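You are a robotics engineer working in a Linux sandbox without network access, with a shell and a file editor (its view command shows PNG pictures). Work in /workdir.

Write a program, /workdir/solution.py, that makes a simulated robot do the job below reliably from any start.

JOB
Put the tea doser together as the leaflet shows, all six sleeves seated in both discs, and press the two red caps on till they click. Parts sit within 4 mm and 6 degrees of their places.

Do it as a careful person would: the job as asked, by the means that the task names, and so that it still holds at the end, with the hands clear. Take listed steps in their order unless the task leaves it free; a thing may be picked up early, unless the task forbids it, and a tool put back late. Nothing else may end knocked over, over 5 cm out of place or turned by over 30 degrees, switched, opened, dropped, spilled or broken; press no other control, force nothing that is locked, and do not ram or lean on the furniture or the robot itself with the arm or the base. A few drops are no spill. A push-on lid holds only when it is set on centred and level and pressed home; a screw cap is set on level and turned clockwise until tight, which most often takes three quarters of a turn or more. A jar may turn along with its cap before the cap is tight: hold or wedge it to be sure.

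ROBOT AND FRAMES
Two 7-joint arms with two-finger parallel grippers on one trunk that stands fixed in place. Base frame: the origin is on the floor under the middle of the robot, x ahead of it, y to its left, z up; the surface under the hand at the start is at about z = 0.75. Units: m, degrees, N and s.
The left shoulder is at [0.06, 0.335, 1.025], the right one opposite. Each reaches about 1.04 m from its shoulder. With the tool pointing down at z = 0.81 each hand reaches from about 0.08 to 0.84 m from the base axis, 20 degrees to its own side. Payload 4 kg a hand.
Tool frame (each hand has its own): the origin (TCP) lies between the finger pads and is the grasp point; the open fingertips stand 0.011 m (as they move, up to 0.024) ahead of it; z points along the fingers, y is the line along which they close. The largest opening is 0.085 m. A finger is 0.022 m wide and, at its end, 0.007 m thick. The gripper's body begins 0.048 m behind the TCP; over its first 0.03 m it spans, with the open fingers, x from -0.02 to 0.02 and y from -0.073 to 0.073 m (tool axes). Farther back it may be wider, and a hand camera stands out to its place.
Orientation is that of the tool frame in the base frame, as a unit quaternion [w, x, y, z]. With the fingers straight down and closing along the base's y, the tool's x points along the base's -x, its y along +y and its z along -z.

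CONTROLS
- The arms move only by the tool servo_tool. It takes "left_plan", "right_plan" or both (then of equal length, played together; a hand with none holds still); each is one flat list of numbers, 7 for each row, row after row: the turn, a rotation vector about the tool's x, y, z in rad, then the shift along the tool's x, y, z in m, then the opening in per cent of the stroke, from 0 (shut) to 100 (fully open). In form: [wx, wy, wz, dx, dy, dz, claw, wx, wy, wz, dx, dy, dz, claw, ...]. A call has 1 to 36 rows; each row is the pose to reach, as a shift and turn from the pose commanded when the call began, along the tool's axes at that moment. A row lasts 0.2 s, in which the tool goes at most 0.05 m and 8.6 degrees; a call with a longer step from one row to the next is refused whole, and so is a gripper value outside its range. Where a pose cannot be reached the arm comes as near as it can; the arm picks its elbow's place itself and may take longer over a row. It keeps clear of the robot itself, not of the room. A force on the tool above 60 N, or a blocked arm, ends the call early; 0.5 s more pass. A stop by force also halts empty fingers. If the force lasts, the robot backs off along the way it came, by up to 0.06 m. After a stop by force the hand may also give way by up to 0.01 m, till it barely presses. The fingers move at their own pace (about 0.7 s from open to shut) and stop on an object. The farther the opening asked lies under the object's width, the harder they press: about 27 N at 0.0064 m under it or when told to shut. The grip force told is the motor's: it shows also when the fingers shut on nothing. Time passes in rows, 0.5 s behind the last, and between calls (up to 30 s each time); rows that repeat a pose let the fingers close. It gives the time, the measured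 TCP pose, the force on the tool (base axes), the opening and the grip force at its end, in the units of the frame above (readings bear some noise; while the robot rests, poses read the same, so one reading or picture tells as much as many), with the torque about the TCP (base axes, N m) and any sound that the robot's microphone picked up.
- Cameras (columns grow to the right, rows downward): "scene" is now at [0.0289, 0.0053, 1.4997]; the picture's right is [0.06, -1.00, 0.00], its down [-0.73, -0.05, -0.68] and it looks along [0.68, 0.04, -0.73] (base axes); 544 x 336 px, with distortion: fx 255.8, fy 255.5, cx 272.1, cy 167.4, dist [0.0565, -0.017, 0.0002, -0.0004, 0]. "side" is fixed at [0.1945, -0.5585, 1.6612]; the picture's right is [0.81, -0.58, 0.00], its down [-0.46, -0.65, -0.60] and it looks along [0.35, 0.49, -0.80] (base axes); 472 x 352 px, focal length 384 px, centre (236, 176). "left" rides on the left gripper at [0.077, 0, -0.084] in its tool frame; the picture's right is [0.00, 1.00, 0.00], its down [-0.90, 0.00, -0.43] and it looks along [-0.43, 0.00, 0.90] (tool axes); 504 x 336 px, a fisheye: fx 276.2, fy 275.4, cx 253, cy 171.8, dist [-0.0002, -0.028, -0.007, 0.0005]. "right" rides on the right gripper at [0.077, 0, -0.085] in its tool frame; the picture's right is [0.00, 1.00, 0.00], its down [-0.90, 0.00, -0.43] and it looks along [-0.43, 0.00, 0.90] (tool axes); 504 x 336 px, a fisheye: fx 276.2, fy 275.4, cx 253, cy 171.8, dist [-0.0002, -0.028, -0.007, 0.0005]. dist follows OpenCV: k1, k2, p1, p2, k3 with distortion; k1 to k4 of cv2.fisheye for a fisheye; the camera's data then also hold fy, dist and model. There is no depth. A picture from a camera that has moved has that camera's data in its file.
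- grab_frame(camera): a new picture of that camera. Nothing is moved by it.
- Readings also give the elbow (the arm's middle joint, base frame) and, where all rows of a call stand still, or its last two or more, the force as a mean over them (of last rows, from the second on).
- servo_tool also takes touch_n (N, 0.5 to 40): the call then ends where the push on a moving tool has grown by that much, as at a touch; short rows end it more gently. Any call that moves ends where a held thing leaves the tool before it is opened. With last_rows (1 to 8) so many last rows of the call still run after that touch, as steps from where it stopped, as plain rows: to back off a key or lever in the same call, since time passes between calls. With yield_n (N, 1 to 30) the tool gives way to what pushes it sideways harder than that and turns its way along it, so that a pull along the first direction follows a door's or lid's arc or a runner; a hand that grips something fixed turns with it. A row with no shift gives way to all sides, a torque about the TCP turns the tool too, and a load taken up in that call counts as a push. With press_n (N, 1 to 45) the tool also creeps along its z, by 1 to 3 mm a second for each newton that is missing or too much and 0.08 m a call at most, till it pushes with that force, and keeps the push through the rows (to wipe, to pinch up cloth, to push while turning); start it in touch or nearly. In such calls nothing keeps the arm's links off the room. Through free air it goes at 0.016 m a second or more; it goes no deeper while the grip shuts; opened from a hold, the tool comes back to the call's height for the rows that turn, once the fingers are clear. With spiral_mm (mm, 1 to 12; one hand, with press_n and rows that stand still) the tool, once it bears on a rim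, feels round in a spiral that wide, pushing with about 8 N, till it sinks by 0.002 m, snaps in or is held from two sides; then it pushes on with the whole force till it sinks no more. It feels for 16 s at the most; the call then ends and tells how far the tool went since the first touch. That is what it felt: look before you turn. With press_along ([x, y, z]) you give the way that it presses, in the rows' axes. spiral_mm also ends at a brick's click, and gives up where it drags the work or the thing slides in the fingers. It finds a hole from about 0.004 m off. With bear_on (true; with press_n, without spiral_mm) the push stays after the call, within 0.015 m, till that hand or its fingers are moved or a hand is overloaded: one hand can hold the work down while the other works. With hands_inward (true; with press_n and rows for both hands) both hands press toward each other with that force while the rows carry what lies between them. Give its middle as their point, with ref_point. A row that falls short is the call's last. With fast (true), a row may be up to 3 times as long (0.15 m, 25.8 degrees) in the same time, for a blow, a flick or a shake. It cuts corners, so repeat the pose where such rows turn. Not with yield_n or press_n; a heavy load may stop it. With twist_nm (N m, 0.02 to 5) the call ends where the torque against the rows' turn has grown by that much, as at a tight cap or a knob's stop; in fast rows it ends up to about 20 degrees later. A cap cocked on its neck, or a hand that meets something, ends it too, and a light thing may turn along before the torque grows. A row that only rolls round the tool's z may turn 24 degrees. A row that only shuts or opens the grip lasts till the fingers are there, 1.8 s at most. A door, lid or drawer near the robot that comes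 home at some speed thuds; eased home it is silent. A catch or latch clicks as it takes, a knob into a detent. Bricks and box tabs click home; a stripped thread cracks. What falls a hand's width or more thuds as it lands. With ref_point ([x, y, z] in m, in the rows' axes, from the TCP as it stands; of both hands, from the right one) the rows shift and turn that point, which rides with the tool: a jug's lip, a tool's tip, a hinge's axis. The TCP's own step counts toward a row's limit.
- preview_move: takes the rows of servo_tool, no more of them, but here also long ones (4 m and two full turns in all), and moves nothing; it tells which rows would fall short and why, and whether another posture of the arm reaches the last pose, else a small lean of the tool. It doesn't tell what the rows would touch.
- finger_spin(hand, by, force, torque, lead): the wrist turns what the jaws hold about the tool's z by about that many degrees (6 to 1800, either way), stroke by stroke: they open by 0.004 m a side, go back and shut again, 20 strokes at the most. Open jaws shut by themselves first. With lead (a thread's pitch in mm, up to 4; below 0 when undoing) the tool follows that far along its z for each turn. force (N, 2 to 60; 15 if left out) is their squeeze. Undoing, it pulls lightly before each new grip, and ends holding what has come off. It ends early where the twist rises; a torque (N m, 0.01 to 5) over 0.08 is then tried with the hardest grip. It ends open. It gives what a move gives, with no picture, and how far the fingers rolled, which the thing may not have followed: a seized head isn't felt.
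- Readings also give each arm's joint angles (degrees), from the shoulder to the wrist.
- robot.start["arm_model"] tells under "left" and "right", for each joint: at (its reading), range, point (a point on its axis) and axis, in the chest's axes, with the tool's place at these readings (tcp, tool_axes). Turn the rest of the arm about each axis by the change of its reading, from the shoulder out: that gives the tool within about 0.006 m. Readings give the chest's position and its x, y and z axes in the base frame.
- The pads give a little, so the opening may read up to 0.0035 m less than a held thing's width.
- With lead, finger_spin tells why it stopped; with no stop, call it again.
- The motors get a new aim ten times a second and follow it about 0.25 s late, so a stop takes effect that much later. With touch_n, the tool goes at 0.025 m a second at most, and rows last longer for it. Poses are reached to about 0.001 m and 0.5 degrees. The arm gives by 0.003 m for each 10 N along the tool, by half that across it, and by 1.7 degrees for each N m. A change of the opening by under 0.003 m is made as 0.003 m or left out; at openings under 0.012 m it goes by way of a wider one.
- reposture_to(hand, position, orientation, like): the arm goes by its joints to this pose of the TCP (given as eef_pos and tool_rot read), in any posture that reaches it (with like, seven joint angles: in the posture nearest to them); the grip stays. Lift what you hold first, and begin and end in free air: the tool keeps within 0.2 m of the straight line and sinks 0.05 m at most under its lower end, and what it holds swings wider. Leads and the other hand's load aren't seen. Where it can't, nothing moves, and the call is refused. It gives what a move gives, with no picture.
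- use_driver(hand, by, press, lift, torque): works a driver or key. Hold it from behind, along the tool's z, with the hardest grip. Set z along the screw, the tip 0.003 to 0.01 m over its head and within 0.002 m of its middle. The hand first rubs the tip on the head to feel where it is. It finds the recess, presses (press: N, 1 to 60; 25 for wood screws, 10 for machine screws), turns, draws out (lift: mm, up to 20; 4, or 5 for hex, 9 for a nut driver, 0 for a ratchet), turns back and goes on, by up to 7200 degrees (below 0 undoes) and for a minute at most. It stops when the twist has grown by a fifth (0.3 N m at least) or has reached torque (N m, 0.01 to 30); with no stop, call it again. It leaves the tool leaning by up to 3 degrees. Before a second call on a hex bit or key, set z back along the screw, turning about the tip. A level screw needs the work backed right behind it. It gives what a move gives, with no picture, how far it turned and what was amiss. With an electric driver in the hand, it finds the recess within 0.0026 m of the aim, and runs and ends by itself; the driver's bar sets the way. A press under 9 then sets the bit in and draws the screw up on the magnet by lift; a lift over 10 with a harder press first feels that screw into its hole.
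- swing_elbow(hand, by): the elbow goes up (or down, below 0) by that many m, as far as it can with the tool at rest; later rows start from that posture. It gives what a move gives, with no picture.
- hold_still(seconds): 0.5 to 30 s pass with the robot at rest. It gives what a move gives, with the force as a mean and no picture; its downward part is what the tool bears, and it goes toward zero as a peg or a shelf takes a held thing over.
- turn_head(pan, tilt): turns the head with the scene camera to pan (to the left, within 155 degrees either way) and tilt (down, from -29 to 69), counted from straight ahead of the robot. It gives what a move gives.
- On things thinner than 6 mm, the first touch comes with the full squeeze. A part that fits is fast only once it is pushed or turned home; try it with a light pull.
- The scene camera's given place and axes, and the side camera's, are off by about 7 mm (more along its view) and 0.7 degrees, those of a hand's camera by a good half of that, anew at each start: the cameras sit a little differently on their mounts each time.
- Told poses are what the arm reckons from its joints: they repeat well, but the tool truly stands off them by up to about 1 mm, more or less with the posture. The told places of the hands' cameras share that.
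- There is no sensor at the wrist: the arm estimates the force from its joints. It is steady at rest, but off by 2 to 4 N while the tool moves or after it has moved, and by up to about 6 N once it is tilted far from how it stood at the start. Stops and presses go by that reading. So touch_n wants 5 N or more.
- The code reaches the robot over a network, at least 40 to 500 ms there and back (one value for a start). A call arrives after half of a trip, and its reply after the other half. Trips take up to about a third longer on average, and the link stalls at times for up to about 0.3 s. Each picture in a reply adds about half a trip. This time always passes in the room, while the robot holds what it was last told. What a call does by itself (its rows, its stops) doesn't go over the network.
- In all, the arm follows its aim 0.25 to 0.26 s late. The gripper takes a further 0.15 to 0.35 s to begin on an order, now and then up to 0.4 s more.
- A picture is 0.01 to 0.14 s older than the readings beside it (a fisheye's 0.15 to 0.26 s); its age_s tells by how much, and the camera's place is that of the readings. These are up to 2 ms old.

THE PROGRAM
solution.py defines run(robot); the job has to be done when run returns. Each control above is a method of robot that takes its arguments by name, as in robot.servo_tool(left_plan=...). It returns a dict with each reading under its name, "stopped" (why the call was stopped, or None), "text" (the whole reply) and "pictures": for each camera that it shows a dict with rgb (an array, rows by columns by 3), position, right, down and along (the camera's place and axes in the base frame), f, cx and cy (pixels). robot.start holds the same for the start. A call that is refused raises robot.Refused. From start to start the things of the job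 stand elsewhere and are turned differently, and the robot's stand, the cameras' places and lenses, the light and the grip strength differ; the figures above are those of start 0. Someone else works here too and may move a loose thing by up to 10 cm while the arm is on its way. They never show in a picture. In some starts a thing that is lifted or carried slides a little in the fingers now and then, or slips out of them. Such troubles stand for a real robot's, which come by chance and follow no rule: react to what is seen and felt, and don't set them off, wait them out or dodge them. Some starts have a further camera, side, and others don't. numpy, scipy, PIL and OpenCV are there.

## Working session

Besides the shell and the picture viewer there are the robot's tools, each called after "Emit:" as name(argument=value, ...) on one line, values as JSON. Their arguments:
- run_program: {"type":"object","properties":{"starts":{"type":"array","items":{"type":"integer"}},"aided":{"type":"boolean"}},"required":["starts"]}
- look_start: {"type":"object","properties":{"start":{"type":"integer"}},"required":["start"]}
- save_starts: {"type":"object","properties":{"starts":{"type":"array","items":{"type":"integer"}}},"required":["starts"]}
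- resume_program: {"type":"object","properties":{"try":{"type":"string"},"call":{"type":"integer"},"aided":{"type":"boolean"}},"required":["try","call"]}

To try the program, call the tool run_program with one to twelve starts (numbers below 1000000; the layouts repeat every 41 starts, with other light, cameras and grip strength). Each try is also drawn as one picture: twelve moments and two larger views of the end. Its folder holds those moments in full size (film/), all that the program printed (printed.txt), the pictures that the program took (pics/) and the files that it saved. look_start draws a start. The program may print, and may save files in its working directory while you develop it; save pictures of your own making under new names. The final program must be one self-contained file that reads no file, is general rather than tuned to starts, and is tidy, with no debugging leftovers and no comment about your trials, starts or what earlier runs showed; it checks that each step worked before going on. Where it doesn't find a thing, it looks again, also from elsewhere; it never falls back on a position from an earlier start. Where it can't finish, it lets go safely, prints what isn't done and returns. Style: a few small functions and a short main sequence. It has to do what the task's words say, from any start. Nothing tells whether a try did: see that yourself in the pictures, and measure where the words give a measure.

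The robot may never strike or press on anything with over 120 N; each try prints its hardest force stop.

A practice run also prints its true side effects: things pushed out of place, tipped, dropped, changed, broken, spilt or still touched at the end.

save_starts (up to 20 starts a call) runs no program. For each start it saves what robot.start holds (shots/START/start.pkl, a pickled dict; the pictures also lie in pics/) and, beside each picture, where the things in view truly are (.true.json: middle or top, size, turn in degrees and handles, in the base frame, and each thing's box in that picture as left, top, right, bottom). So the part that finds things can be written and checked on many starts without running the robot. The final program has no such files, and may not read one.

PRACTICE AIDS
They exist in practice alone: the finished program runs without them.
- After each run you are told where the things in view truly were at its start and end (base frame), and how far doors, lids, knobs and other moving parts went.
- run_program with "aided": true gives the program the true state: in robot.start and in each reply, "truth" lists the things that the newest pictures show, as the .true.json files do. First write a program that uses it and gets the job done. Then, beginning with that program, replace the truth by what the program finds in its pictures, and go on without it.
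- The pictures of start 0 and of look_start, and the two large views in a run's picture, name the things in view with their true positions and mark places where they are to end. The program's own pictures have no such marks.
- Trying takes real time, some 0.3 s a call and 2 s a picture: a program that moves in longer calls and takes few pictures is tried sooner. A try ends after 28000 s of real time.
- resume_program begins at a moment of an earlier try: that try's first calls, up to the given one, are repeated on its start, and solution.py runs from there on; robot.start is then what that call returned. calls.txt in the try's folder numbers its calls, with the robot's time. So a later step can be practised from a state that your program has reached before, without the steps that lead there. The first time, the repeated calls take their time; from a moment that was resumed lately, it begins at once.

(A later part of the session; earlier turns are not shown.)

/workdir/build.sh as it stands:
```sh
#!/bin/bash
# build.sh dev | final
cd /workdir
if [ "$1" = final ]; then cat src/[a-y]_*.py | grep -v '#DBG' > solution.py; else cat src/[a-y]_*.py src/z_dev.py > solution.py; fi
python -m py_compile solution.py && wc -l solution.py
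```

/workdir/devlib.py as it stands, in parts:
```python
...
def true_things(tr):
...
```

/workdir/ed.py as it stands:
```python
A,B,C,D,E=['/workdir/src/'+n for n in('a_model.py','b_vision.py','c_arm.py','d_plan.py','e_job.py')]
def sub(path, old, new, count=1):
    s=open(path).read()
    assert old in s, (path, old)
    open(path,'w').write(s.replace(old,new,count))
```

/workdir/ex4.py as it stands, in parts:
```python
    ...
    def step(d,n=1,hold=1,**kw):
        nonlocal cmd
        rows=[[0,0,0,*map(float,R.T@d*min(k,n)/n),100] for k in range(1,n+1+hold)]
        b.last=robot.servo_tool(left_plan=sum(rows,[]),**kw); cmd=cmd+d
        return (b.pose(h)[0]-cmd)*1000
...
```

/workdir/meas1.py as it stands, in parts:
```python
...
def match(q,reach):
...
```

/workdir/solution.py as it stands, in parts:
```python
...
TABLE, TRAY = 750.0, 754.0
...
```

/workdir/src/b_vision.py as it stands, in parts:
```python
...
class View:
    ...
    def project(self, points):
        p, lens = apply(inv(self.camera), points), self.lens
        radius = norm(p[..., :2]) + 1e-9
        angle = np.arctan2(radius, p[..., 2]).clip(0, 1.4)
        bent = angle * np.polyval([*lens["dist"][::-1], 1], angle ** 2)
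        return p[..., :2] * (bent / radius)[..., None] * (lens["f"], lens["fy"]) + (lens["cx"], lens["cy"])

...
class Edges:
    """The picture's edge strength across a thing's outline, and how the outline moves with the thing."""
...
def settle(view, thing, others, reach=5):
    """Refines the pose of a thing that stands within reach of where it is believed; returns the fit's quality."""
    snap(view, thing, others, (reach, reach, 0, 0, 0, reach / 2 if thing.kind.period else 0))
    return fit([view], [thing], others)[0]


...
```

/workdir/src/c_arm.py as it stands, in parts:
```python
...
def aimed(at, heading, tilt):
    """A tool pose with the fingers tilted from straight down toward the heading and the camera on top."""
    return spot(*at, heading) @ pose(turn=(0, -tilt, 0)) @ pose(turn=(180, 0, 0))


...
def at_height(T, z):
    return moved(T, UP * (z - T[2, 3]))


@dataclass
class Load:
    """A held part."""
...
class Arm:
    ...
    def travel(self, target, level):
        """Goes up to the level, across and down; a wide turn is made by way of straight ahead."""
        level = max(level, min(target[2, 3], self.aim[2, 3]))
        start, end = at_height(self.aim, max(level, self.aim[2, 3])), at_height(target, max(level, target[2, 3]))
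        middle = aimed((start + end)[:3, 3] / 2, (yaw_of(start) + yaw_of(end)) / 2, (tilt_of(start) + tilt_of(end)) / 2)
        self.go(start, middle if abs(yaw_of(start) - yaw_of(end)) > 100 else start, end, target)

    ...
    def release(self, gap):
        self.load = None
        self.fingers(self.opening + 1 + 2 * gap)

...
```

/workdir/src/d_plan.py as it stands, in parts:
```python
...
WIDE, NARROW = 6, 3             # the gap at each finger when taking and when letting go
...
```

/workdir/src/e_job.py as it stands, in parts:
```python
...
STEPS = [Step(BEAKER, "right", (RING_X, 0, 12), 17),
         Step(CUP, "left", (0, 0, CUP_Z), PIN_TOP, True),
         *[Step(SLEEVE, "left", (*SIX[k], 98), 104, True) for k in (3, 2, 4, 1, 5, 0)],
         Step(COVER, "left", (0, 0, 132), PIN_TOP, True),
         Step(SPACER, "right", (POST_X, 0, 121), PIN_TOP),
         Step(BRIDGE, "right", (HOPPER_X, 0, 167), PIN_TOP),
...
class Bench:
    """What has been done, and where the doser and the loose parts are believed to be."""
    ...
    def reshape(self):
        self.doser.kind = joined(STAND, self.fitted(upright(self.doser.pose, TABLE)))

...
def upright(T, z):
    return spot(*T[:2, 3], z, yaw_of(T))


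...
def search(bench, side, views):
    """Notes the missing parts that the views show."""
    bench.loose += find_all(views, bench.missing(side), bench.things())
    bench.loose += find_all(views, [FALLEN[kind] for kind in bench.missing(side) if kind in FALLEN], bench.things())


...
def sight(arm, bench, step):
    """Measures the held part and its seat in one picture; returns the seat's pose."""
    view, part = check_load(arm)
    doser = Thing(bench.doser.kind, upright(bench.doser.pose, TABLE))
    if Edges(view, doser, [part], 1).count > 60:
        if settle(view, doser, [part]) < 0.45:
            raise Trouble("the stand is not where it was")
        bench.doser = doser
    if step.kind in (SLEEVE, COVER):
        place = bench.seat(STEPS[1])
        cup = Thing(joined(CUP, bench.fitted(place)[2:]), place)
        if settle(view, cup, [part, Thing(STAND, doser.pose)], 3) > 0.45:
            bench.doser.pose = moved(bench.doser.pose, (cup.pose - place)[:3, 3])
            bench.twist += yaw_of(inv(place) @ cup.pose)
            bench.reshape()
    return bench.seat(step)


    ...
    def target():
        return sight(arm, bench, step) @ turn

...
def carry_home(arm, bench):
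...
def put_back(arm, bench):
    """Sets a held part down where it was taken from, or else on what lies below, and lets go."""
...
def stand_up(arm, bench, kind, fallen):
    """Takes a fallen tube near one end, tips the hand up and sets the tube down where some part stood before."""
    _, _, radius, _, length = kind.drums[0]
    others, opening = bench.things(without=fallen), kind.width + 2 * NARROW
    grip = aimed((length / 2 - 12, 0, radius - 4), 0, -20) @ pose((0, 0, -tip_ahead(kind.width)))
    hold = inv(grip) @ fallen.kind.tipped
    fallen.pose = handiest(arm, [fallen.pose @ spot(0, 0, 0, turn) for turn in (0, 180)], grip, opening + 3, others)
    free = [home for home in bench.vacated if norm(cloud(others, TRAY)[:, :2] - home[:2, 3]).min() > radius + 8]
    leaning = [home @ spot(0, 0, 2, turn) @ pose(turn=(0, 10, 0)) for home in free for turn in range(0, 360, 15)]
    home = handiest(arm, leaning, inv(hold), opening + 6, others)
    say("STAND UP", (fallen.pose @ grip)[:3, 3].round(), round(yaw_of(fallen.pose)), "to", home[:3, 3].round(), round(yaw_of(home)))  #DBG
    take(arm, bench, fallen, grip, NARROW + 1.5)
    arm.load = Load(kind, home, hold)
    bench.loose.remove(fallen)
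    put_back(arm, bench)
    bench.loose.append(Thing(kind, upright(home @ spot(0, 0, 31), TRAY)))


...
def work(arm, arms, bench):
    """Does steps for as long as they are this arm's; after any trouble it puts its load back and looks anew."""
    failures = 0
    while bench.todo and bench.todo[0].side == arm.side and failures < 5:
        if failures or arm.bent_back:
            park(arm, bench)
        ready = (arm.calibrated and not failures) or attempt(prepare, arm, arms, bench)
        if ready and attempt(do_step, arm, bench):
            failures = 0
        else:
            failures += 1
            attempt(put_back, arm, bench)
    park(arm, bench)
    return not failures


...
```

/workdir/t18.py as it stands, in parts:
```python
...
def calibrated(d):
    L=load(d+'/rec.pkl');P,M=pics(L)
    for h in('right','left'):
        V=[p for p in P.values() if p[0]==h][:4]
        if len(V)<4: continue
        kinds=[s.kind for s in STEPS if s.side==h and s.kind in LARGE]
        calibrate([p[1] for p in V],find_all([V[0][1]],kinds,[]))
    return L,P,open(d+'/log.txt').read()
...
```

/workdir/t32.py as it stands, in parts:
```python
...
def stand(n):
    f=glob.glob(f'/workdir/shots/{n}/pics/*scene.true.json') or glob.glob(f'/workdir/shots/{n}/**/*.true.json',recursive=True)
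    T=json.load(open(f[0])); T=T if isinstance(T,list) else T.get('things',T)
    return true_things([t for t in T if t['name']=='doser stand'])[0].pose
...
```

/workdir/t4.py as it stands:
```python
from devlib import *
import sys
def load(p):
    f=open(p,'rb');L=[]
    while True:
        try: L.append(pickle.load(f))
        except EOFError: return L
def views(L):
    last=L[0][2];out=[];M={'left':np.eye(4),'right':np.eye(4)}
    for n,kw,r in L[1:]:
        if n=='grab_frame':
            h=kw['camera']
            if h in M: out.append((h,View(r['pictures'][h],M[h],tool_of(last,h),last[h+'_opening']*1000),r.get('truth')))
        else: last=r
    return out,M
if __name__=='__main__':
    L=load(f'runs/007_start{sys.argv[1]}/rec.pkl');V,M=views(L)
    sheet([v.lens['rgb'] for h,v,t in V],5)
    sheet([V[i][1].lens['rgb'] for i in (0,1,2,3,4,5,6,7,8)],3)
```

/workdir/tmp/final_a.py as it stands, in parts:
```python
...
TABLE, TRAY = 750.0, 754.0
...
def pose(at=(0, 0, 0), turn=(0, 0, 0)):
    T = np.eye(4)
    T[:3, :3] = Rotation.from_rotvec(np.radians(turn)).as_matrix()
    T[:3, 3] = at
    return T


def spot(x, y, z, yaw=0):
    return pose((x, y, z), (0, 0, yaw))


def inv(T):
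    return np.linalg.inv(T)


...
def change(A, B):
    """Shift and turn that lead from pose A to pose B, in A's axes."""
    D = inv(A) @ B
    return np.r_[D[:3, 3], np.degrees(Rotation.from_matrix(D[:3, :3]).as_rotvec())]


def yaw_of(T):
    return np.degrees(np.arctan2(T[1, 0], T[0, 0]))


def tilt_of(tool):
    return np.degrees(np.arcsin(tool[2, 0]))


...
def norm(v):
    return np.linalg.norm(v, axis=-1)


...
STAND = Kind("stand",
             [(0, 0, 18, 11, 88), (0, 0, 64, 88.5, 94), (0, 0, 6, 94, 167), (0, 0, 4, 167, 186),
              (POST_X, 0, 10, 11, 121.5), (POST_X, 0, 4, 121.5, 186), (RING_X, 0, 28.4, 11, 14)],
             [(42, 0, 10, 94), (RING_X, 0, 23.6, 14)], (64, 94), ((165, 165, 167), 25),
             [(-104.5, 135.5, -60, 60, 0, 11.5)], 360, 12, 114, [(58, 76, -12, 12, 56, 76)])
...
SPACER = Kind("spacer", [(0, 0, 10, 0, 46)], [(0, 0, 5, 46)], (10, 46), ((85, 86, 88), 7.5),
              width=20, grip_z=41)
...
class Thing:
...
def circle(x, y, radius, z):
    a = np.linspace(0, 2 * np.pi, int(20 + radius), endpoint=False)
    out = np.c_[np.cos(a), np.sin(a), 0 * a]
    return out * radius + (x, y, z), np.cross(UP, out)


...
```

```bash
cd /workdir && f(){ sed -n "$2" $1 | sed -e 's/      servo right//' -e 's/miss \[[^]]*\]//' | cut -c1-235; }; f runs/031_start105/log.txt '322,333p;363,382p;412,440p'; echo ======; f runs/031_start102/log.txt '412,446p;463,470p'
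```

```text
      TRUTH spacer (0.584, -0.223, 0.777) -99.0 0 [0.754, 0.8]
 19 {} at [ 732.4   67.6 1013.6]  F [-0.1 -0.6  1.2] open 19.2  t=381.7  
      [pic 195 ]
      TRUTH spacer (0.738, 0.071, 0.986) -118.0 0 [0.963, 1.01]
   firm 1.0 [ 0.5 -0.1 -0.   0.   0.   0. ]
   held [ 0.5 -0.1 -0.   0.   0.   0. ]
 4 {} at [767.6  90.8 995.6]  F [ 1.3 -1.4  1.9] open 19.2  t=383.3  
      [pic 197 ]
      TRUTH spacer (0.773, 0.095, 0.968) -118.0 0 [0.945, 0.992]
   firm 1.02 [ 0.   0.1 -0.   0.   0.  -0. ]
   held [ 0.   0.1 -0.   0.   0.  -0. ]
TROUBLE the stand is not where it was
      TRUTH spacer (0.583, -0.223, 0.777) -100.0 0 [0.754, 0.8]
 19 {} at [ 735.2   68.2 1013.1]  F [1.  0.7 1.4] open 19.2  t=437.3  
      [pic 223 ]
      TRUTH spacer (0.741, 0.072, 0.985) -119.0 0 [0.962, 1.008]
   firm 0.93 [ 0.3 -0.4 -0.  -0.  -0.   0. ]
   held [ 0.3 -0.4 -0.  -0.  -0.   0. ]
 4 {} at [767.5  90.1 995.1]  F [1.4 0.6 0.7] open 19.2  t=438.9  
      [pic 225 ]
      TRUTH spacer (0.774, 0.094, 0.967) -119.0 0 [0.944, 0.99]
   firm 0.98 [ 0.3 -0.2 -0.   0.   0.   0. ]
   held [ 0.3 -0.2 -0.   0.   0.   0. ]
 3 {} at [767.6  91.4 990.8]  F [0.  1.3 1.6] open 19.2  t=440.4  
 36 {'touch_n': 6.533333333333334} at [768.3  90.1 984.6]  F [-0.2 -1.8  1.4] open 19.2 TOUCH t=442.1 ["stopped in row 6 (right hand): the force on the tool changed by as much as was asked; the commanded pose now lies on the row's line
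   down 0 [ 1.5 -1.1 62.8 -0.1 -0.   0.2]
 3 {} at [767.1  91.6 993.7]  F [0.8 1.  1.5] open 19.2  t=443.2  
      [pic 229 ]
      TRUTH spacer (0.773, 0.095, 0.966) -119.0 0 [0.943, 0.989]
   firm 0.98 [ 0.   0.1 -0.   0.   0.  -0. ]
   held [ 0.   0.1 -0.   0.   0.  -0. ]
TROUBLE the stand is not where it was
      [pic 253 ]
      TRUTH spacer (0.583, -0.223, 0.777) -103.0 0 [0.754, 0.8]
 19 {} at [ 735.1   69.1 1012.8]  F [0.4 1.  1. ] open 18.8  t=498.1  
      [pic 255 ]
      TRUTH spacer (0.741, 0.072, 0.986) -122.0 0 [0.963, 1.009]
   firm 0.97 [ 0.   0.1 -0.  -0.  -0.   0. ]
   held [ 0.   0.1 -0.  -0.  -0.   0. ]
 4 {} at [769.   90.1 995.3]  F [0.7 0.4 0.7] open 18.8  t=499.8  
      [pic 257 ]
      TRUTH spacer (0.775, 0.094, 0.968) -122.0 0 [0.945, 0.991]
   firm 0.99 [ 0.4 -0.1 -0.   0.   0.   0. ]
   held [ 0.4 -0.1 -0.   0.   0.   0. ]
 3 {} at [767.8  91.1 989.9]  F [0.7 0.5 1.6] open 18.8  t=501.3  
 36 {'touch_n': 6} at [768.2  90.1 934.1]  F [ 2.  -1.7  1.8] open 18.8 TOUCH t=506.6 ["stopped in row 24 (right hand): the force on the tool changed by as much as was asked; the commanded pose now lies on the row's line, as far along 
   down 0 [ 0.9 -0.4 13.  -0.2 -0.1 -0.1]
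 3 {} at [768.2  90.1 943.2]  F [ 0.9 -2.1  0.8] open 18.8  t=507.7  
      [pic 261 ]
      TRUTH spacer (0.774, 0.094, 0.917) -123.0 0 [0.894, 0.94]
   firm 1.05 [-0.1 -0.2 -0.   0.   0.  -0. ]
   held [-0.1 -0.2 -0.   0.   0.  -0. ]
 3 {} at [768.1  90.2 939.2]  F [ 2.3 -3.2  1.7] open 18.8  t=509.2  
 15 {'touch_n': 6} at [768.3  90.3 921.2]  F [ 2.  -2.2  1.1] open 18.8 TOUCH t=511.9 ["stopped in row 11 (right hand): the force on the tool changed by as much as was asked; the commanded pose now lies on the row's line, as far along 
   down 1 [ 0.3 -0.5  0.1 -0.  -0.   0.2]
 4 {} at [767.6  91.8 920.5]  F [0.4 1.1 1.6] open 26.0  t=513.5  
 5 {} at [767.1  91.7 994.9]  F [0.4 0.  2.8] open 26.0  t=515.0  
      [pic 266 ]
      TRUTH spacer (0.774, 0.094, 0.894) -124.0 0 [0.871, 0.917]
   SEATED spacer 0.97 [-0.1 -0.1 -0.2 -0.  -0.  -0. ]
STEP bridge tilt 35 headings 81 6
======
 23 {} at [618.7  26.4 990.6]  F [-0.7  0.1  1.1] open 19.5  t=575.9  
      [pic 263 ]
      TRUTH retaining cap (0.622, 0.028, 0.969) -51.0 0 [0.96, 0.977]
   firm 1.32 [-0.   0.1 -0.  -0.  -0.   0. ]
   held [-0.   0.1 -0.  -0.  -0.   0. ]
 4 {} at [656.4  42.2 975.7]  F [ 0.1  0.8 -0.7] open 19.5  t=578.0  
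      [pic 265 ]
      TRUTH retaining cap (0.659, 0.044, 0.953) -51.0 0 [0.945, 0.962]
   firm 1.3 [-0.  -0.1  0.  -0.   0.  -0. ]
   held [-0.  -0.1  0.  -0.   0.  -0. ]
 3 {} at [655.9  43.5 971.4]  F [-0.6  0.  -0.1] open 19.5  t=580.0  
 14 {'touch_n': 7.566666666666666} at [655.8  43.7 957.1]  F [  1.4   2.8 -10.7] open 19.5 TOUCH t=582.0 ['heard: snap', "stopped in row 6 (right hand): the force on the tool changed by as much as was asked; the commanded pose now lies
   down 0 [0.2 0.2 0.2 0.1 0.5 0.2]
 4 {} at [655.8  43.7 957.3]  F [-0.3  0.4 -0.3] open 26.7  t=584.8  
 3 {} at [655.3  42.8 984.8]  F [-1.   1.7  1.2] open 26.7  t=586.2  
TROUBLE the right arm was held up: it fell short
 20 {} at [ 468.9 -459.7 1069.1]  F [-0.7 -1.   0.4] open 26.7  t=590.9  
 1 {} at [ 470.2 -460.5 1070.3]  F [ 0.3 -1.2  0.8] open 26.7  t=593.2  
 11 {} at [ 599.5 -209.1 1069.4]  F [-0.5 -0.3  0.1] open 85.1  t=596.1  
      [pic 274 ]
      TRUTH retaining cap (0.658, 0.045, 0.934) -50.0 0 [0.926, 0.943]
 11 {} at [ 592.4 -386.4  990.7]  F [-1.   0.5  0.6] open 84.8  t=600.1  
      [pic 276 ]
 16 {} at [ 638.8 -330.  1002.8]  F [0.2 0.  0.2] open 84.8  t=604.4  
      [pic 278 ]
 8 {} at [ 577.7 -323.5  992.8]  F [ 0.4 -0.5  0.8] open 85.1  t=607.2  
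      [pic 280 ]
 12 {} at [ 579.     0.4 1059.4]  F [-1.5  0.3  1.1] open 85.1  t=610.7  
      [pic 282 ]
   missing ['cap']
 9 {} at [ 482.9 -203.3  990.4]  F [-2.2  0.   0.3] open 85.1  t=618.2  
      [pic 284 ]
 16 {} at [ 529.8 -147.2 1002.3]  F [-1.  -0.9  0.2] open 84.8  t=622.5  
      [pic 286 ]
 8 {} at [ 488.5 -140.7  995. ]  F [ 1.  -1.   1.2] open 85.1  t=625.3  
 13 {} at [653.9  42.4 974.7]  F [-0.7  0.4  2.3] open 25.7  t=653.4  
      [pic 302 ]
   SEATED cap 0.8 [-0.3 -0.2 -0.  -0.  -0.  -0. ]
 3 {} at [657.1  45.1 987.1]  F [-0.3  0.3  0.6] open 25.7  t=655.2  
 4 {} at [657.1  45.2 987.2]  F [-0.4  0.3  0.8] open 0.0  t=657.3  
 3 {} at [657.5  45.1 982.1]  F [0.5 0.  0.5] open 0.0  t=658.7  
 12 {'touch_n': 6} at [658.   44.5 969. ]  F [-0.1 -0.2  0.7] open 0.0 TOUCH t=661.4 ["stopped in row 9 (right hand): the force on the tool changed by as much as was asked; the commanded pose now lies on the row's line, as far along as
 7 {} at [ 657.6   45.6 1044. ]  F [-0.5  1.1  0.4] open 0.0  t=663.5  
```

```bash
cd /workdir && cat t18.py | head -50; python - <<'E'
import pickle
f=open('/workdir/runs/031_start102/rec.pkl','rb');n=0
try:
    while True:
        name,kw,r=pickle.load(f)
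        if n in (267,268,269):
            print(n,name,kw.get('right_plan',[])[-7:],[l for l in r['text'].split('\n') if not l.startswith(('left','chest','head','right_j','right_e','right_t','right_ft'))], r['right_eef_pos'])
        n+=1
except EOFError: pass
E
```

```text
from t16 import *
def calibrated(d):
    L=load(d+'/rec.pkl');P,M=pics(L)
    for h in('right','left'):
        V=[p for p in P.values() if p[0]==h][:4]
        if len(V)<4: continue
        kinds=[s.kind for s in STEPS if s.side==h and s.kind in LARGE]
        calibrate([p[1] for p in V],find_all([V[0][1]],kinds,[]))
    return L,P,open(d+'/log.txt').read()
def tags(log):
    return [(int(i),t) for i,t in re.findall(r'\[pic (\d+) \]\n(?: +TRUTH.*\n)*   (part|gripped|held|SEATED)',log)]
def job(d):
    L,P,log=calibrated(d);out=[]
    for i,tag in tags(log):
        h,v,tr=P[i]
        if tag=='gripped':
            TT=true_things(tr);t=min(TT,key=lambda t:norm(t.pose[:2,3]-v.tool[:2,3]));z=t.pose[2,3];z=TRAY+12*(t.kind is BRIDGE)
            t.pose=upright(t.pose,z);settle(v,t,TT,3);t.pose=upright(t.pose,z);hold=inv(v.tool)@t.pose;kind=t.kind
        if tag=='held':
            res=[]
            for spread in (HELD,np.array([3,3,3,3,3,5.])):
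                p=Thing(kind,v.tool@hold)
                snap(v,p,[],(2,2,0,0,0,0) if spread is HELD else (3,3,4,0,0,0))
                q=fit([v],[p],spread=spread,expected=[v.tool@hold])[0]
                res+=[q,*change(v.tool@hold,p.pose)]
            out.append((d,i,kind.name,res))
    return out
if __name__=='__main__':
    with Pool(2) as p: R=sum(p.map(job,sorted(glob.glob('runs/020*')+glob.glob('runs/021_start[27]'))),[])
    pickle.dump(R,open('tmp/held.pkl','wb'))
    for k in sorted({r[2] for r in R}):
        A=np.array([r[3] for r in R if r[2]==k])
        print(k,len(A),'q',A[:,0].mean().round(2),A[:,0].min().round(2),'loose q',A[:,7].mean().round(2),'max gain',(A[:,7]-A[:,0]).max().round(2),'mean',A[:,8:].mean(0),'sd',A[:,8:].std(0))
    for r in R:
        if r[0].endswith('021_start2') and r[2]=='hopper': print(r[1],np.array(r[3]))
267 servo_tool [-1.6664806554223706e-17, -1.300232946631422e-17, -7.618289098273629e-18, -0.011358385713230746, -2.292865909717534e-05, 0.03204663084110507, 15.240328253223916] ['time: 582.0', 'right_force: [1.4, 2.8, -10.7]', 'right_opening: 0.0195', 'right_grasp_force: 23.8', "right joints allow a turn about the tool's z of: [190.0, -210.0]", 'heard: snap', "stopped in row 6 (right hand): the force on the tool changed by as much as was asked; the commanded pose now lies on the row's line, as far along as the tool got"] [0.6558, 0.0437, 0.9571]
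268 servo_tool [7.833419527252176e-18, 1.807100817252971e-17, -2.7172155390246867e-17, 0.0, -2.842170943040401e-17, 0.0, 31.066822977725675] ['time: 584.8', 'right_force: [-0.3, 0.4, -0.3]', 'right_mean force: [-1.04, 0.22, -1.16]', 'right_opening: 0.0267', 'right_grasp_force: 0.1', "right joints allow a turn about the tool's z of: [190.0, -210.0]"] [0.6558, 0.0437, 0.9573]
269 servo_tool [8.464279870008276e-18, 4.5826583788158634e-17, -3.126636817933563e-17, 0.006185228511072978, 5.4757399303753116e-06, -0.017965047127187744, 31.066822977725675] ['time: 586.2', 'right_force: [-1.0, 1.7, 1.2]', 'right_mean force: [-0.56, 1.32, 1.62]', 'right_opening: 0.0267', 'right_grasp_force: 0.0', "right joints allow a turn about the tool's z of: [180.0, -210.0]"] [0.6553, 0.0428, 0.9848]
```

```bash
cd /workdir && cat t16.py | head -40; cat > t40.py <<'E'
from t18 import *
d='runs/031_start105'
L,P,log=calibrated(d)
b=Bench(); b.done=STEPS[:9]; b.todo=STEPS[9:]
ims=[]
for i in (195,197,225,229,257,261):
    h,v,tr=P[i]
    b.doser.pose=spot(691,83.5,TABLE,-174); b.twist=2; b.reshape()
    part=Thing(SPACER,v.tool@inv(P[i][1].tool)@[t for t in true_things(tr) if t.kind is SPACER][0].pose)
    doser=Thing(b.doser.kind,b.doser.pose.copy())
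    c=Edges(v,doser,[part],1).count
    q=settle(v,doser,[part])
    print(i,c,round(q,2),change(b.doser.pose,doser.pose).round(1))
    if i in (197,229):
        im=cv2.resize(v.lens['rgb'][:,:,::-1],None,fx=1.5,fy=1.5)
        for p in v.project(Edges(v,Thing(b.doser.kind,b.doser.pose),[part],1).points): cv2.circle(im,tuple(np.rint(p*1.5+.25).astype(int)),1,(0,255,0),-1)
        ims.append(im)
cv2.imwrite('tmp/o.png',np.hstack(ims))
E
python t40.py
```

```text
from t4 import *
from multiprocessing import Pool
import re
say=lambda *a:None
import devlib; devlib.say=say
def pics(L):
    last=L[0][2];M={h:inv(tool_of(last,h))@camera_pose(last['pictures'][h]) for h in('left','right')};out={}
    for i,(n,kw,r) in enumerate(L):
        if n=='grab_frame':
            h=kw['camera'];out[i]=(h,View(r['pictures'][h],M[h],tool_of(last,h),last[h+'_opening']*1000),r.get('truth'))
        else: last=r
    return out,M
def job(d):
    L=load(d+'/rec.pkl');P,M=pics(L);log=open(d+'/log.txt').read();out=[]
    for h in('right','left'):
        V=[p for p in P.values() if p[0]==h][:4];m0=M[h].copy()
        kinds=[s.kind for s in STEPS if s.side==h and s.kind in LARGE]
        marks=find_all([V[0][1]],kinds,[]);calibrate([p[1] for p in V],marks)
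        errs=[];pts=[]
        for i in map(int,re.findall(r'\[pic (\d+) \]\n(?: +TRUTH.*\n)*   (?:part|gripped)',log)):
            if P[i][0]!=h: continue
            v=P[i][1];TT=true_things(P[i][2]);t=min(TT,key=lambda t:norm(t.pose[:2,3]-v.tool[:2,3]));p0=t.pose
            if t.kind is STAND: continue
            q=settle(v,t,TT,3);e=(t.pose-p0)[:3,3];errs.append(np.r_[e[:2],e@spot(0,0,0,yaw_of(v.tool))[:3,:2]])
        errs=np.array(errs)
        out.append(f'{d} {h:5} dm {change(m0,M[h])} base-frame err {np.median(errs[:,:2],0)} heading-frame {np.median(errs[:,2:],0)} sd {errs[:,:2].std(0)}')
    return '\n'.join(out)
if __name__=='__main__':
    with Pool(8) as p: print('\n'.join(p.map(job,sorted(glob.glob(f'runs/{sys.argv[1]}*')))))
195 172 0.67 [-0.5 -1.4 -0.2 -0.2  0.1  0.4]
197 51 0.51 [ 1.   1.9  0.   0.   0.  -1.3]
225 63 0.58 [-0.1 -2.5 -0.   0.   0.   0.4]
229 57 0.47 [ 1.5  0.1 -0.  -0.  -0.  -3. ]
257 64 0.6 [ 0.3 -1.2  0.   0.   0.   0.4]
261 64 0.68 [-0.3 -1.2 -0.   0.   0.   0.5]
```

View /workdir/tmp/o.png

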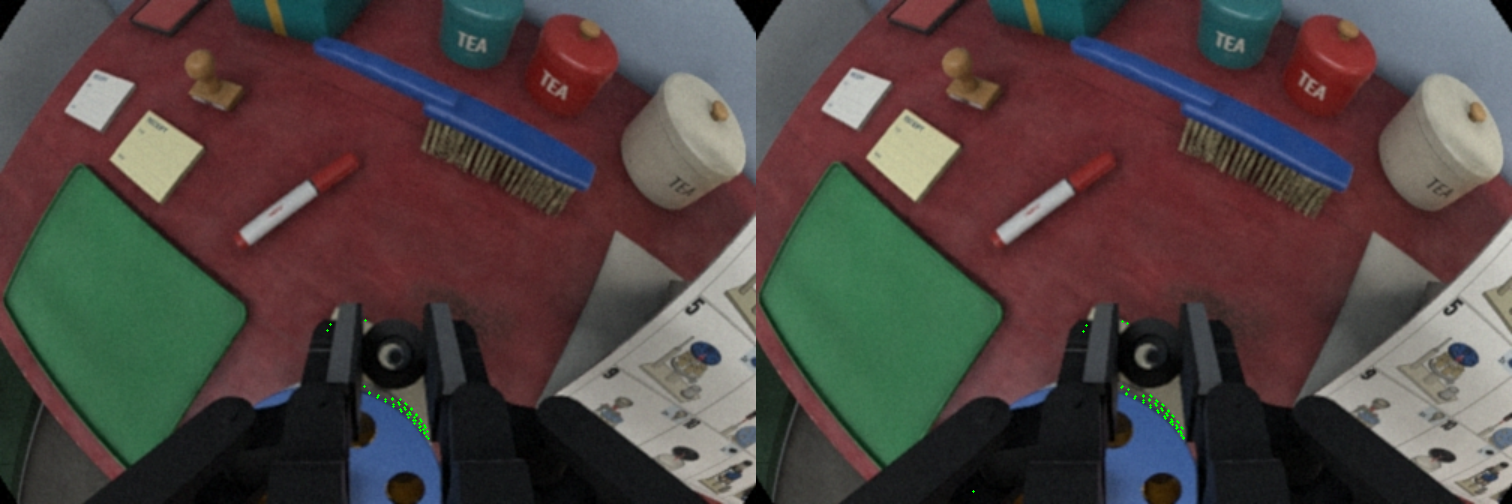

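```bash
cd /workdir && cat devlib.py | head -8; cat > t41.py <<'E'
from t18 import *
def job(d):
    L,P,log=calibrated(d);out=[];b=Bench();stand=[t for t in true_things(L[0][2]['truth']) if t.kind is STAND][0].pose
    done=0;look=0;kind=None;pic=None
    for l in log.split('\n'):
        if m:=re.match(r' +\[pic (\d+)',l):
            pic=int(m[1])
            for t in true_things(P[pic][2]):
                if t.kind is STAND: stand=t.pose
        if l.startswith('STEP'): look=0
        if l.startswith('   SEATED') and float(re.search(r' ([\d.]+) \[',l)[1])>.45: done+=1
        if l.startswith('   held') and done<15:
            h,v,tr=P[pic];step=STEPS[done];look+=1
            parts=[t for t in true_things(tr) if t.kind is step.kind and norm(t.pose[:3,3]-v.tool[:3,3])<110]
            if not parts or norm(v.tool[:2,3]-stand[:2,3])>200: continue
            part=min(parts,key=lambda t:norm(t.pose[:3,3]-v.tool[:3,3]))
            b.done=STEPS[:done];b.doser.pose=upright(stand,TABLE);b.reshape()
            doser=Thing(b.doser.kind,b.doser.pose.copy());c=Edges(v,doser,[part],1).count
            q=settle(v,doser,[part]) if c>20 else 0
            out.append((d[5:],step.kind.name,done,look,c,q,*((doser.pose-b.doser.pose)@pose(step.seat))[:2,3]))
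    return out
if __name__=='__main__':
    with Pool(3) as p: R=sum(p.map(job,sorted(glob.glob('runs/03[01]_*')+glob.glob('runs/029_*'))),[])
    pickle.dump(R,open('tmp/sight.pkl','wb'))
E
timeout 560 python t41.py; python - <<'E'
import pickle,numpy as np
R=pickle.load(open('/workdir/tmp/sight.pkl','rb'))
first={}
rows=[]
for d,k,done,look,c,q,x,y in R:
    if look==1: first[d,done]=(x,y,c,q)
    elif (d,done) in first: rows.append((c,q,np.hypot(x-first[d,done][0],y-first[d,done][1])))
F=np.array([v[2:] for v in first.values()]);print('staging looks',len(F),'count pct',np.percentile(F[:,0],[0,1,5,50]),'q',np.percentile(F[:,1],[0,1,5,50]).round(2))
A=np.array(rows)
for lo,hi in((0,40),(40,60),(60,80),(80,100),(100,130),(130,170),(170,250),(250,999)):
    m=A[(A[:,0]>lo)&(A[:,0]<=hi)]
    if len(m): print(lo,hi,len(m),'q min/med',m[:,1].min().round(2),np.median(m[:,1]).round(2),'shift vs staging med/95/max',np.percentile(m[:,2],[50,95,100]).round(1))
E
```

```text
import os
os.environ['OMP_NUM_THREADS']='1';os.environ['OPENBLAS_NUM_THREADS']='1'
import glob,pickle,json,time
from PIL import Image
say=print
for f in sorted(glob.glob('/workdir/src/[a-y]_*.py')): exec(compile(open(f).read(),f,'exec'))
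np.set_printoptions(precision=2,suppress=True,linewidth=170)
NAMES={'doser stand':STAND,'cup disc':CUP,'cover disc':COVER,'dosing sleeve':SLEEVE,'spacer':SPACER,'hopper bridge':BRIDGE,'hopper':HOPPER,'hopper lid':LID,'catch beaker':BEAKER,'retaining cap':CAP}
staging looks 457 count pct [100.   116.12 154.6  425.  ] q [0.49 0.58 0.64 0.77]
0 40 107 q min/med 0.0 0.0 shift vs staging med/95/max [1.1 2.4 3.8]
40 60 33 q min/med 0.48 0.86 shift vs staging med/95/max [0.6 1.5 3.8]
60 80 16 q min/med 0.53 0.76 shift vs staging med/95/max [1.  3.  6.1]
80 100 12 q min/med 0.65 0.76 shift vs staging med/95/max [0.7 1.  1. ]
100 130 18 q min/med 0.54 0.71 shift vs staging med/95/max [0.7 1.3 1.4]
130 170 64 q min/med 0.68 0.84 shift vs staging med/95/max [0.6 1.8 2. ]
170 250 96 q min/med 0.58 0.85 shift vs staging med/95/max [0.5 1.1 2. ]
250 999 412 q min/med 0.47 0.73 shift vs staging med/95/max [0.5 1.1 2.1]
```

```bash
cd /workdir && python - <<'E'
from ed import *
sub(E,"Edges(view, doser, [part], 1).count > 60","Edges(view, doser, [part], 1).count > 85")
sub(E,'''    bench.loose.remove(fallen)
    put_back(arm, bench)
''','''    bench.loose.remove(fallen)
    carry_home(arm, bench)
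    arm.release(WIDE)
''')
sub(E,"failures < 5:","failures < 8:")
sub(C,'''        """Goes up to the level, across and down; a wide turn is made by way of straight ahead."""
        level = max(level, min(target[2, 3], self.aim[2, 3]))
        start, end = at_height(self.aim, max(level, self.aim[2, 3])), at_height(target, max(level, target[2, 3]))
        middle = aimed((start + end)[:3, 3] / 2, (yaw_of(start) + yaw_of(end)) / 2, (tilt_of(start) + tilt_of(end)) / 2)
''','''        """Goes up to the level, across and down; a wide turn is made by way of straight ahead."""
        level = max(level, min(target[2, 3], self.aim[2, 3]))
        start, end = (raised(T, level) for T in (self.aim, target))
        middle = aimed((start + end)[:3, 3] / 2, (yaw_of(start) + yaw_of(end)) / 2, (tilt_of(start) + tilt_of(end)) / 2)
''')
sub(C,'''@dataclass
class Load:''','''def raised(tool, level):
    """The tool pose at that level or above, without any backward tilt, which the wrist cannot keep up there."""
    return at_height(tool, max(level, tool[2, 3])) @ pose(turn=(0, -min(tilt_of(tool), 0), 0))


@dataclass
class Load:''')
E
grep -n "raised" src/*.py; python - <<'E'
import os;os.chdir('/workdir')
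from devlib import *
for t in (-20,0,25):
    T=aimed((600,200,800),-25,t);R=raised(T,1000);print(t,round(tilt_of(T),1),round(tilt_of(R),1),round(yaw_of(R),1),R[:3,3])
E
```

```text
src/c_arm.py:45:def raised(tool, level):
src/c_arm.py:130:        start, end = (raised(T, level) for T in (self.aim, target))
src/d_plan.py:41:    raised = tools.copy()
src/d_plan.py:42:    raised[..., 2, 3] = hover
src/d_plan.py:43:    far, near = np.maximum(arm.stretch(tools), arm.stretch(raised) - 6), arm.stretch(tools)
-20 -20.0 -0.0 -25.0 [ 600.  200. 1000.]
0 0.0 0.0 -25.0 [ 600.  200. 1000.]
25 25.0 25.0 -25.0 [ 600.  200. 1000.]
```

```bash
cd /workdir && python - <<'E'
from ed import *
sub(C,"def raised(tool, level):","def aloft(tool, level):")
sub(C,"(raised(T, level) for","(aloft(T, level) for")
E
./build.sh dev
```

```text
1230 solution.py
```

Emit:
run_program(starts=[109,105,50], aided=true)

```text
start 109: the program ran to its end; ended at 602 s after 309 calls; force stops 0; side effects: none; picture: runs/032_start109/film.png
truly, at the start (base frame, m): doser stand middle [0.712, -0.056, 0.844], turned -92.0 degrees; cup disc middle [0.728, 0.194, 0.769], turned -72.0 degrees; cover disc middle [0.721, 0.348, 0.768], turned -72.0 degrees; dosing sleeve middle [0.615, 0.388, 0.774], turned -87.0 degrees; dosing sleeve middle [0.617, 0.339, 0.774], turned -87.0 degrees; dosing sleeve middle [0.62, 0.29, 0.774], turned -87.0 degrees; dosing sleeve middle [0.622, 0.241, 0.774], turned -87.0 degrees; dosing sleeve middle [0.624, 0.192, 0.774], turned -87.0 degrees; dosing sleeve middle [0.626, 0.143, 0.774], turned -87.0 degrees; spacer middle [0.617, -0.405, 0.777], turned -87.0 degrees; hopper bridge middle [0.612, -0.312, 0.77], turned -87.0 degrees; hopper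 middle [0.721, -0.284, 0.803], turned -87.0 degrees; hopper lid middle [0.726, -0.394, 0.768], turned -87.0 degrees; catch beaker middle [0.731, -0.492, 0.778], turned -87.0 degrees; retaining cap middle [0.619, -0.455, 0.762], turned -87.0 degrees; retaining cap middle [0.622, -0.505, 0.762], turned -87.0 degrees
truly, at the end (base frame, m): doser stand middle [0.712, -0.056, 0.844], turned -92.0 degrees; cup disc middle [0.713, -0.04, 0.859], turned -150.0 degrees; cover disc middle [0.713, -0.04, 0.896], turned -92.0 degrees; dosing sleeve middle [0.712, -0.082, 0.868], turned -58.0 degrees; dosing sleeve middle [0.676, -0.06, 0.868], turned -147.0 degrees; dosing sleeve middle [0.677, -0.018, 0.868], turned -156.0 degrees; dosing sleeve middle [0.714, 0.003, 0.868], turned -149.0 degrees; dosing sleeve middle [0.749, -0.061, 0.868], turned 129.0 degrees; dosing sleeve middle [0.75, -0.019, 0.868], turned -158.0 degrees; spacer middle [0.715, 0.044, 0.894], turned -39.0 degrees; hopper bridge middle [0.714, 0.003, 0.921], turned -92.0 degrees; hopper middle [0.713, 0.003, 0.942], turned -68.0 degrees; hopper lid middle [0.712, 0.003, 0.998], turned -54.0 degrees; catch beaker middle [0.708, -0.14, 0.786], turned 5.0 degrees; retaining cap middle [0.716, 0.044, 0.934], turned -49.0 degrees; retaining cap middle [0.712, -0.04, 0.934], turned -40.0 degrees
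The tea doser is put together.

start 105: the program ran to its end; ended at 557 s after 297 calls; force stops 0; side effects: none; picture: runs/032_start105/film.png
truly, at the start (base frame, m): doser stand middle [0.675, 0.082, 0.844], turned -174.0 degrees; cup disc middle [0.676, 0.294, 0.769], turned -77.0 degrees; cover disc middle [0.682, 0.448, 0.768], turned -77.0 degrees; dosing sleeve middle [0.58, 0.498, 0.774], turned -92.0 degrees; dosing sleeve middle [0.578, 0.449, 0.774], turned -92.0 degrees; dosing sleeve middle [0.576, 0.4, 0.774], turned -92.0 degrees; dosing sleeve middle [0.574, 0.351, 0.774], turned -92.0 degrees; dosing sleeve middle [0.572, 0.302, 0.774], turned -92.0 degrees; dosing sleeve middle [0.57, 0.253, 0.774], turned -92.0 degrees; spacer middle [0.583, -0.223, 0.777], turned -99.0 degrees; hopper bridge middle [0.598, -0.131, 0.77], turned -99.0 degrees; hopper middle [0.71, -0.126, 0.803], turned -99.0 degrees; hopper lid middle [0.693, -0.234, 0.768], turned -99.0 degrees; catch beaker middle [0.678, -0.331, 0.778], turned -99.0 degrees; retaining cap middle [0.575, -0.272, 0.762], turned -99.0 degrees; retaining cap middle [0.568, -0.322, 0.762], turned -99.0 degrees
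truly, at the end (base frame, m): doser stand middle [0.675, 0.082, 0.844], turned -174.0 degrees; cup disc middle [0.691, 0.083, 0.859], turned -112.0 degrees; cover disc middle [0.69, 0.084, 0.896], turned -113.0 degrees; dosing sleeve middle [0.649, 0.078, 0.868], turned -119.0 degrees; dosing sleeve middle [0.665, 0.117, 0.868], turned -116.0 degrees; dosing sleeve middle [0.674, 0.044, 0.868], turned -71.0 degrees; dosing sleeve middle [0.706, 0.122, 0.868], turned -160.0 degrees; dosing sleeve middle [0.716, 0.049, 0.868], turned -141.0 degrees; dosing sleeve middle [0.733, 0.089, 0.868], turned -95.0 degrees; spacer middle [0.773, 0.093, 0.894], turned -126.0 degrees; hopper bridge middle [0.732, 0.089, 0.921], turned -173.0 degrees; hopper middle [0.731, 0.088, 0.942], turned -88.0 degrees; hopper lid middle [0.731, 0.087, 0.998], turned -77.0 degrees; catch beaker middle [0.591, 0.073, 0.786], turned -83.0 degrees; retaining cap middle [0.774, 0.093, 0.934], turned -114.0 degrees; retaining cap middle [0.691, 0.084, 0.934], turned -39.0 degrees
The tea doser is put together.

start 50: the program ran to its end; ended at 673 s after 327 calls; force stops 0; side effects: none; picture: runs/032_start50/film.png
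truly, at the start (base frame, m): doser stand middle [0.689, -0.021, 0.844], turned -2.0 degrees; cup disc middle [0.681, 0.182, 0.769], turned -72.0 degrees; cover disc middle [0.673, 0.336, 0.768], turned -72.0 degrees; dosing sleeve middle [0.567, 0.376, 0.774], turned -87.0 degrees; dosing sleeve middle [0.569, 0.327, 0.774], turned -87.0 degrees; dosing sleeve middle [0.572, 0.278, 0.774], turned -87.0 degrees; dosing sleeve middle [0.574, 0.229, 0.774], turned -87.0 degrees; dosing sleeve middle [0.577, 0.18, 0.774], turned -87.0 degrees; dosing sleeve middle [0.579, 0.132, 0.774], turned -87.0 degrees; spacer middle [0.609, -0.384, 0.777], turned -90.0 degrees; hopper bridge middle [0.609, -0.291, 0.77], turned -90.0 degrees; hopper middle [0.719, -0.268, 0.803], turned -90.0 degrees; hopper lid middle [0.719, -0.378, 0.768], turned -90.0 degrees; catch beaker middle [0.719, -0.476, 0.778], turned -90.0 degrees; retaining cap middle [0.609, -0.434, 0.762], turned -90.0 degrees; retaining cap middle [0.609, -0.484, 0.762], turned -90.0 degrees
truly, at the end (base frame, m): doser stand middle [0.689, -0.021, 0.844], turned -2.0 degrees; cup disc middle [0.673, -0.02, 0.859], turned -64.0 degrees; cover disc middle [0.673, -0.02, 0.896], turned -123.0 degrees; dosing sleeve middle [0.715, -0.023, 0.868], turned -107.0 degrees; dosing sleeve middle [0.692, -0.058, 0.868], turned -150.0 degrees; dosing sleeve middle [0.696, 0.015, 0.868], turned -156.0 degrees; dosing sleeve middle [0.65, -0.055, 0.868], turned -107.0 degrees; dosing sleeve middle [0.655, 0.017, 0.868], turned -67.0 degrees; dosing sleeve middle [0.631, -0.018, 0.868], turned -49.0 degrees; spacer middle [0.589, -0.017, 0.894], turned -56.0 degrees; hopper bridge middle [0.632, -0.018, 0.921],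 turned 178.0 degrees; hopper middle [0.631, -0.017, 0.942], turned -70.0 degrees; hopper lid middle [0.631, -0.018, 0.998], turned -57.0 degrees; catch beaker middle [0.775, -0.023, 0.786], turned -76.0 degrees; retaining cap middle [0.589, -0.017, 0.934], turned -43.0 degrees; retaining cap middle [0.673, -0.02, 0.934], turned -45.0 degrees
Trouble: the left arm was held up: stopped in row 4 (left hand): the held thing left the tool; the commanded pose is now the measured one
The tea doser is put together.
```

```bash
cd /workdir && cat exp_drop.py; head -c 600 runs/031_start109/calls.txt; grep -n '\[pic' runs/031_start109/log.txt | awk -F: '$1>355 && $1<385'
```

```text
_place=place;_count={}
def place(arm,bench,step,turn):
    k=step.kind;_count[k]=_count.get(k,0)+1
    if (k is SLEEVE and _count[k] in (2,4)) or (k is SPACER and _count[k]==1):
        say("   TEST DROP")
        arm.go(moved(arm.aim,UP*(55 if _count[k]==4 else 85))@pose(turn=(0,-25 if _count[k]!=4 else 30,0)))
        arm.asked=70;arm.servo([arm.aim]*4)
        raise Trouble("test drop")
    _place(arm,bench,step,turn)
1 11.2 s reposture_to
2 20.4 s reposture_to
3 21.2 s servo_tool
4 24.0 s servo_tool
5 24.1 s grab_frame
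6 29.1 s servo_tool
7 29.2 s grab_frame
8 33.0 s servo_tool
9 33.1 s grab_frame
10 35.4 s servo_tool
11 35.5 s grab_frame
12 39.2 s servo_tool
13 39.3 s grab_frame
14 60.7 s servo_tool
15 60.8 s grab_frame
16 62.1 s servo_tool
17 64.5 s servo_tool
18 66.8 s servo_tool
19 66.9 s grab_frame
20 72.2 s servo_tool
21 72.3 s grab_frame
22 74.4 s servo_tool
23 74.5 s grab_frame
24 76.0 s servo_tool
25 80.0 s servo_tool
26 80.1 s grab_frame
27 81.6 s servo_tool
28 83.8 s servo_tool
29 85.4 s servo_t358:      [pic 236 ]
365:      [pic 243 ]
368:      [pic 245 ]
370:      [pic 247 ]
372:      [pic 249 ]
374:      [pic 251 ]
377:      [pic 253 ]
381:      [pic 255 ]
```

```bash
cd /workdir && cat > exp_resume.py <<'E'

_Bench=Bench
class Bench(_Bench):
    def __init__(s):
        super().__init__()
        s.done,s.todo=STEPS[:7],STEPS[7:9]
        s.vacated=[spot(729,194,TRAY),spot(627,143,TRAY),spot(624,193,TRAY),spot(620,290,TRAY)]
        s.reshape()
_run2=run
def run(robot):
    pics={h:robot.grab_frame(camera=h)['pictures'][h] for h in('left','right')}
    robot.start=dict(robot.start,pictures=pics)
    _run2(robot)
E
./build.sh dev && cat exp_resume.py >> solution.py && sed -n 238,243p runs/031_start109/calls.txt
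```

```text
1230 solution.py
238 515.2 s servo_tool
239 518.6 s servo_tool
240 521.4 s reposture_to
241 522.2 s servo_tool
242 525.0 s servo_tool
243 525.1 s grab_frame
```

Emit:
resume_program(try="031_start109", call=241, aided=true)

```text
start 109: the program ran to its end; ended at 654 s after 60 calls; force stops 0; side effects: none; picture: runs/033_start109/film.png
truly, at the start (base frame, m): doser stand middle [0.712, -0.056, 0.844], turned -92.0 degrees; cup disc middle [0.728, 0.194, 0.769], turned -72.0 degrees; cover disc middle [0.721, 0.348, 0.768], turned -72.0 degrees; dosing sleeve middle [0.615, 0.388, 0.774], turned -87.0 degrees; dosing sleeve middle [0.617, 0.339, 0.774], turned -87.0 degrees; dosing sleeve middle [0.62, 0.29, 0.774], turned -87.0 degrees; dosing sleeve middle [0.622, 0.241, 0.774], turned -87.0 degrees; dosing sleeve middle [0.624, 0.192, 0.774], turned -87.0 degrees; dosing sleeve middle [0.626, 0.143, 0.774], turned -87.0 degrees; spacer middle [0.617, -0.405, 0.777], turned -87.0 degrees; hopper bridge middle [0.612, -0.312, 0.77], turned -87.0 degrees; hopper middle [0.721, -0.284, 0.803], turned -87.0 degrees; hopper lid middle [0.726, -0.394, 0.768], turned -87.0 degrees; catch beaker middle [0.731, -0.492, 0.778], turned -87.0 degrees; retaining cap middle [0.619, -0.455, 0.762], turned -87.0 degrees; retaining cap middle [0.622, -0.505, 0.762], turned -87.0 degrees
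truly, at the end (base frame, m): doser stand middle [0.712, -0.056, 0.844], turned -92.0 degrees; cup disc middle [0.713, -0.04, 0.859], turned -150.0 degrees; cover disc middle [0.713, -0.04, 0.896], turned -91.0 degrees; dosing sleeve middle [0.676, -0.061, 0.868], turned -122.0 degrees; dosing sleeve middle [0.677, -0.019, 0.868], turned -154.0 degrees; dosing sleeve middle [0.714, 0.002, 0.868], turned -150.0 degrees; dosing sleeve middle [0.749, -0.06, 0.868], turned 128.0 degrees; dosing sleeve middle [0.712, -0.083, 0.868], turned -15.0 degrees; dosing sleeve middle [0.749, -0.018, 0.868], turned -158.0 degrees; spacer middle [0.617, -0.405, 0.777], turned -87.0 degrees; hopper bridge middle [0.612, -0.312, 0.77], turned -87.0 degrees; hopper middle [0.721, -0.284, 0.803], turned -87.0 degrees; hopper lid middle [0.726, -0.394, 0.768], turned -87.0 degrees; catch beaker middle [0.708, -0.14, 0.786], turned 5.0 degrees; retaining cap middle [0.619, -0.455, 0.762], turned -87.0 degrees; retaining cap middle [0.622, -0.505, 0.762], turned -87.0 degrees
The tea doser is put together.
```

```bash
cd /workdir && grep -E 'STAND UP|TROUBLE|SEATED' runs/033_start109/log.txt | cut -c1-120; ./build.sh final; awk 'length>120{print FNR": "$0}' solution.py; grep -c -E 'say\(|DBG|truth|VERBOSE' solution.py; cp solution.py tmp/final_b.py
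```

```text
STAND UP [645. 232. 785.] -25 to [729. 194. 756.] -15
   SEATED sleeve 0.97 [ 1.6 -0.1  0.3  0.   0.   0. ]
   SEATED cover disc 0.87 [-0.1  0.1  0.6 -0.  -0.   0.2]
1176 solution.py
0
```

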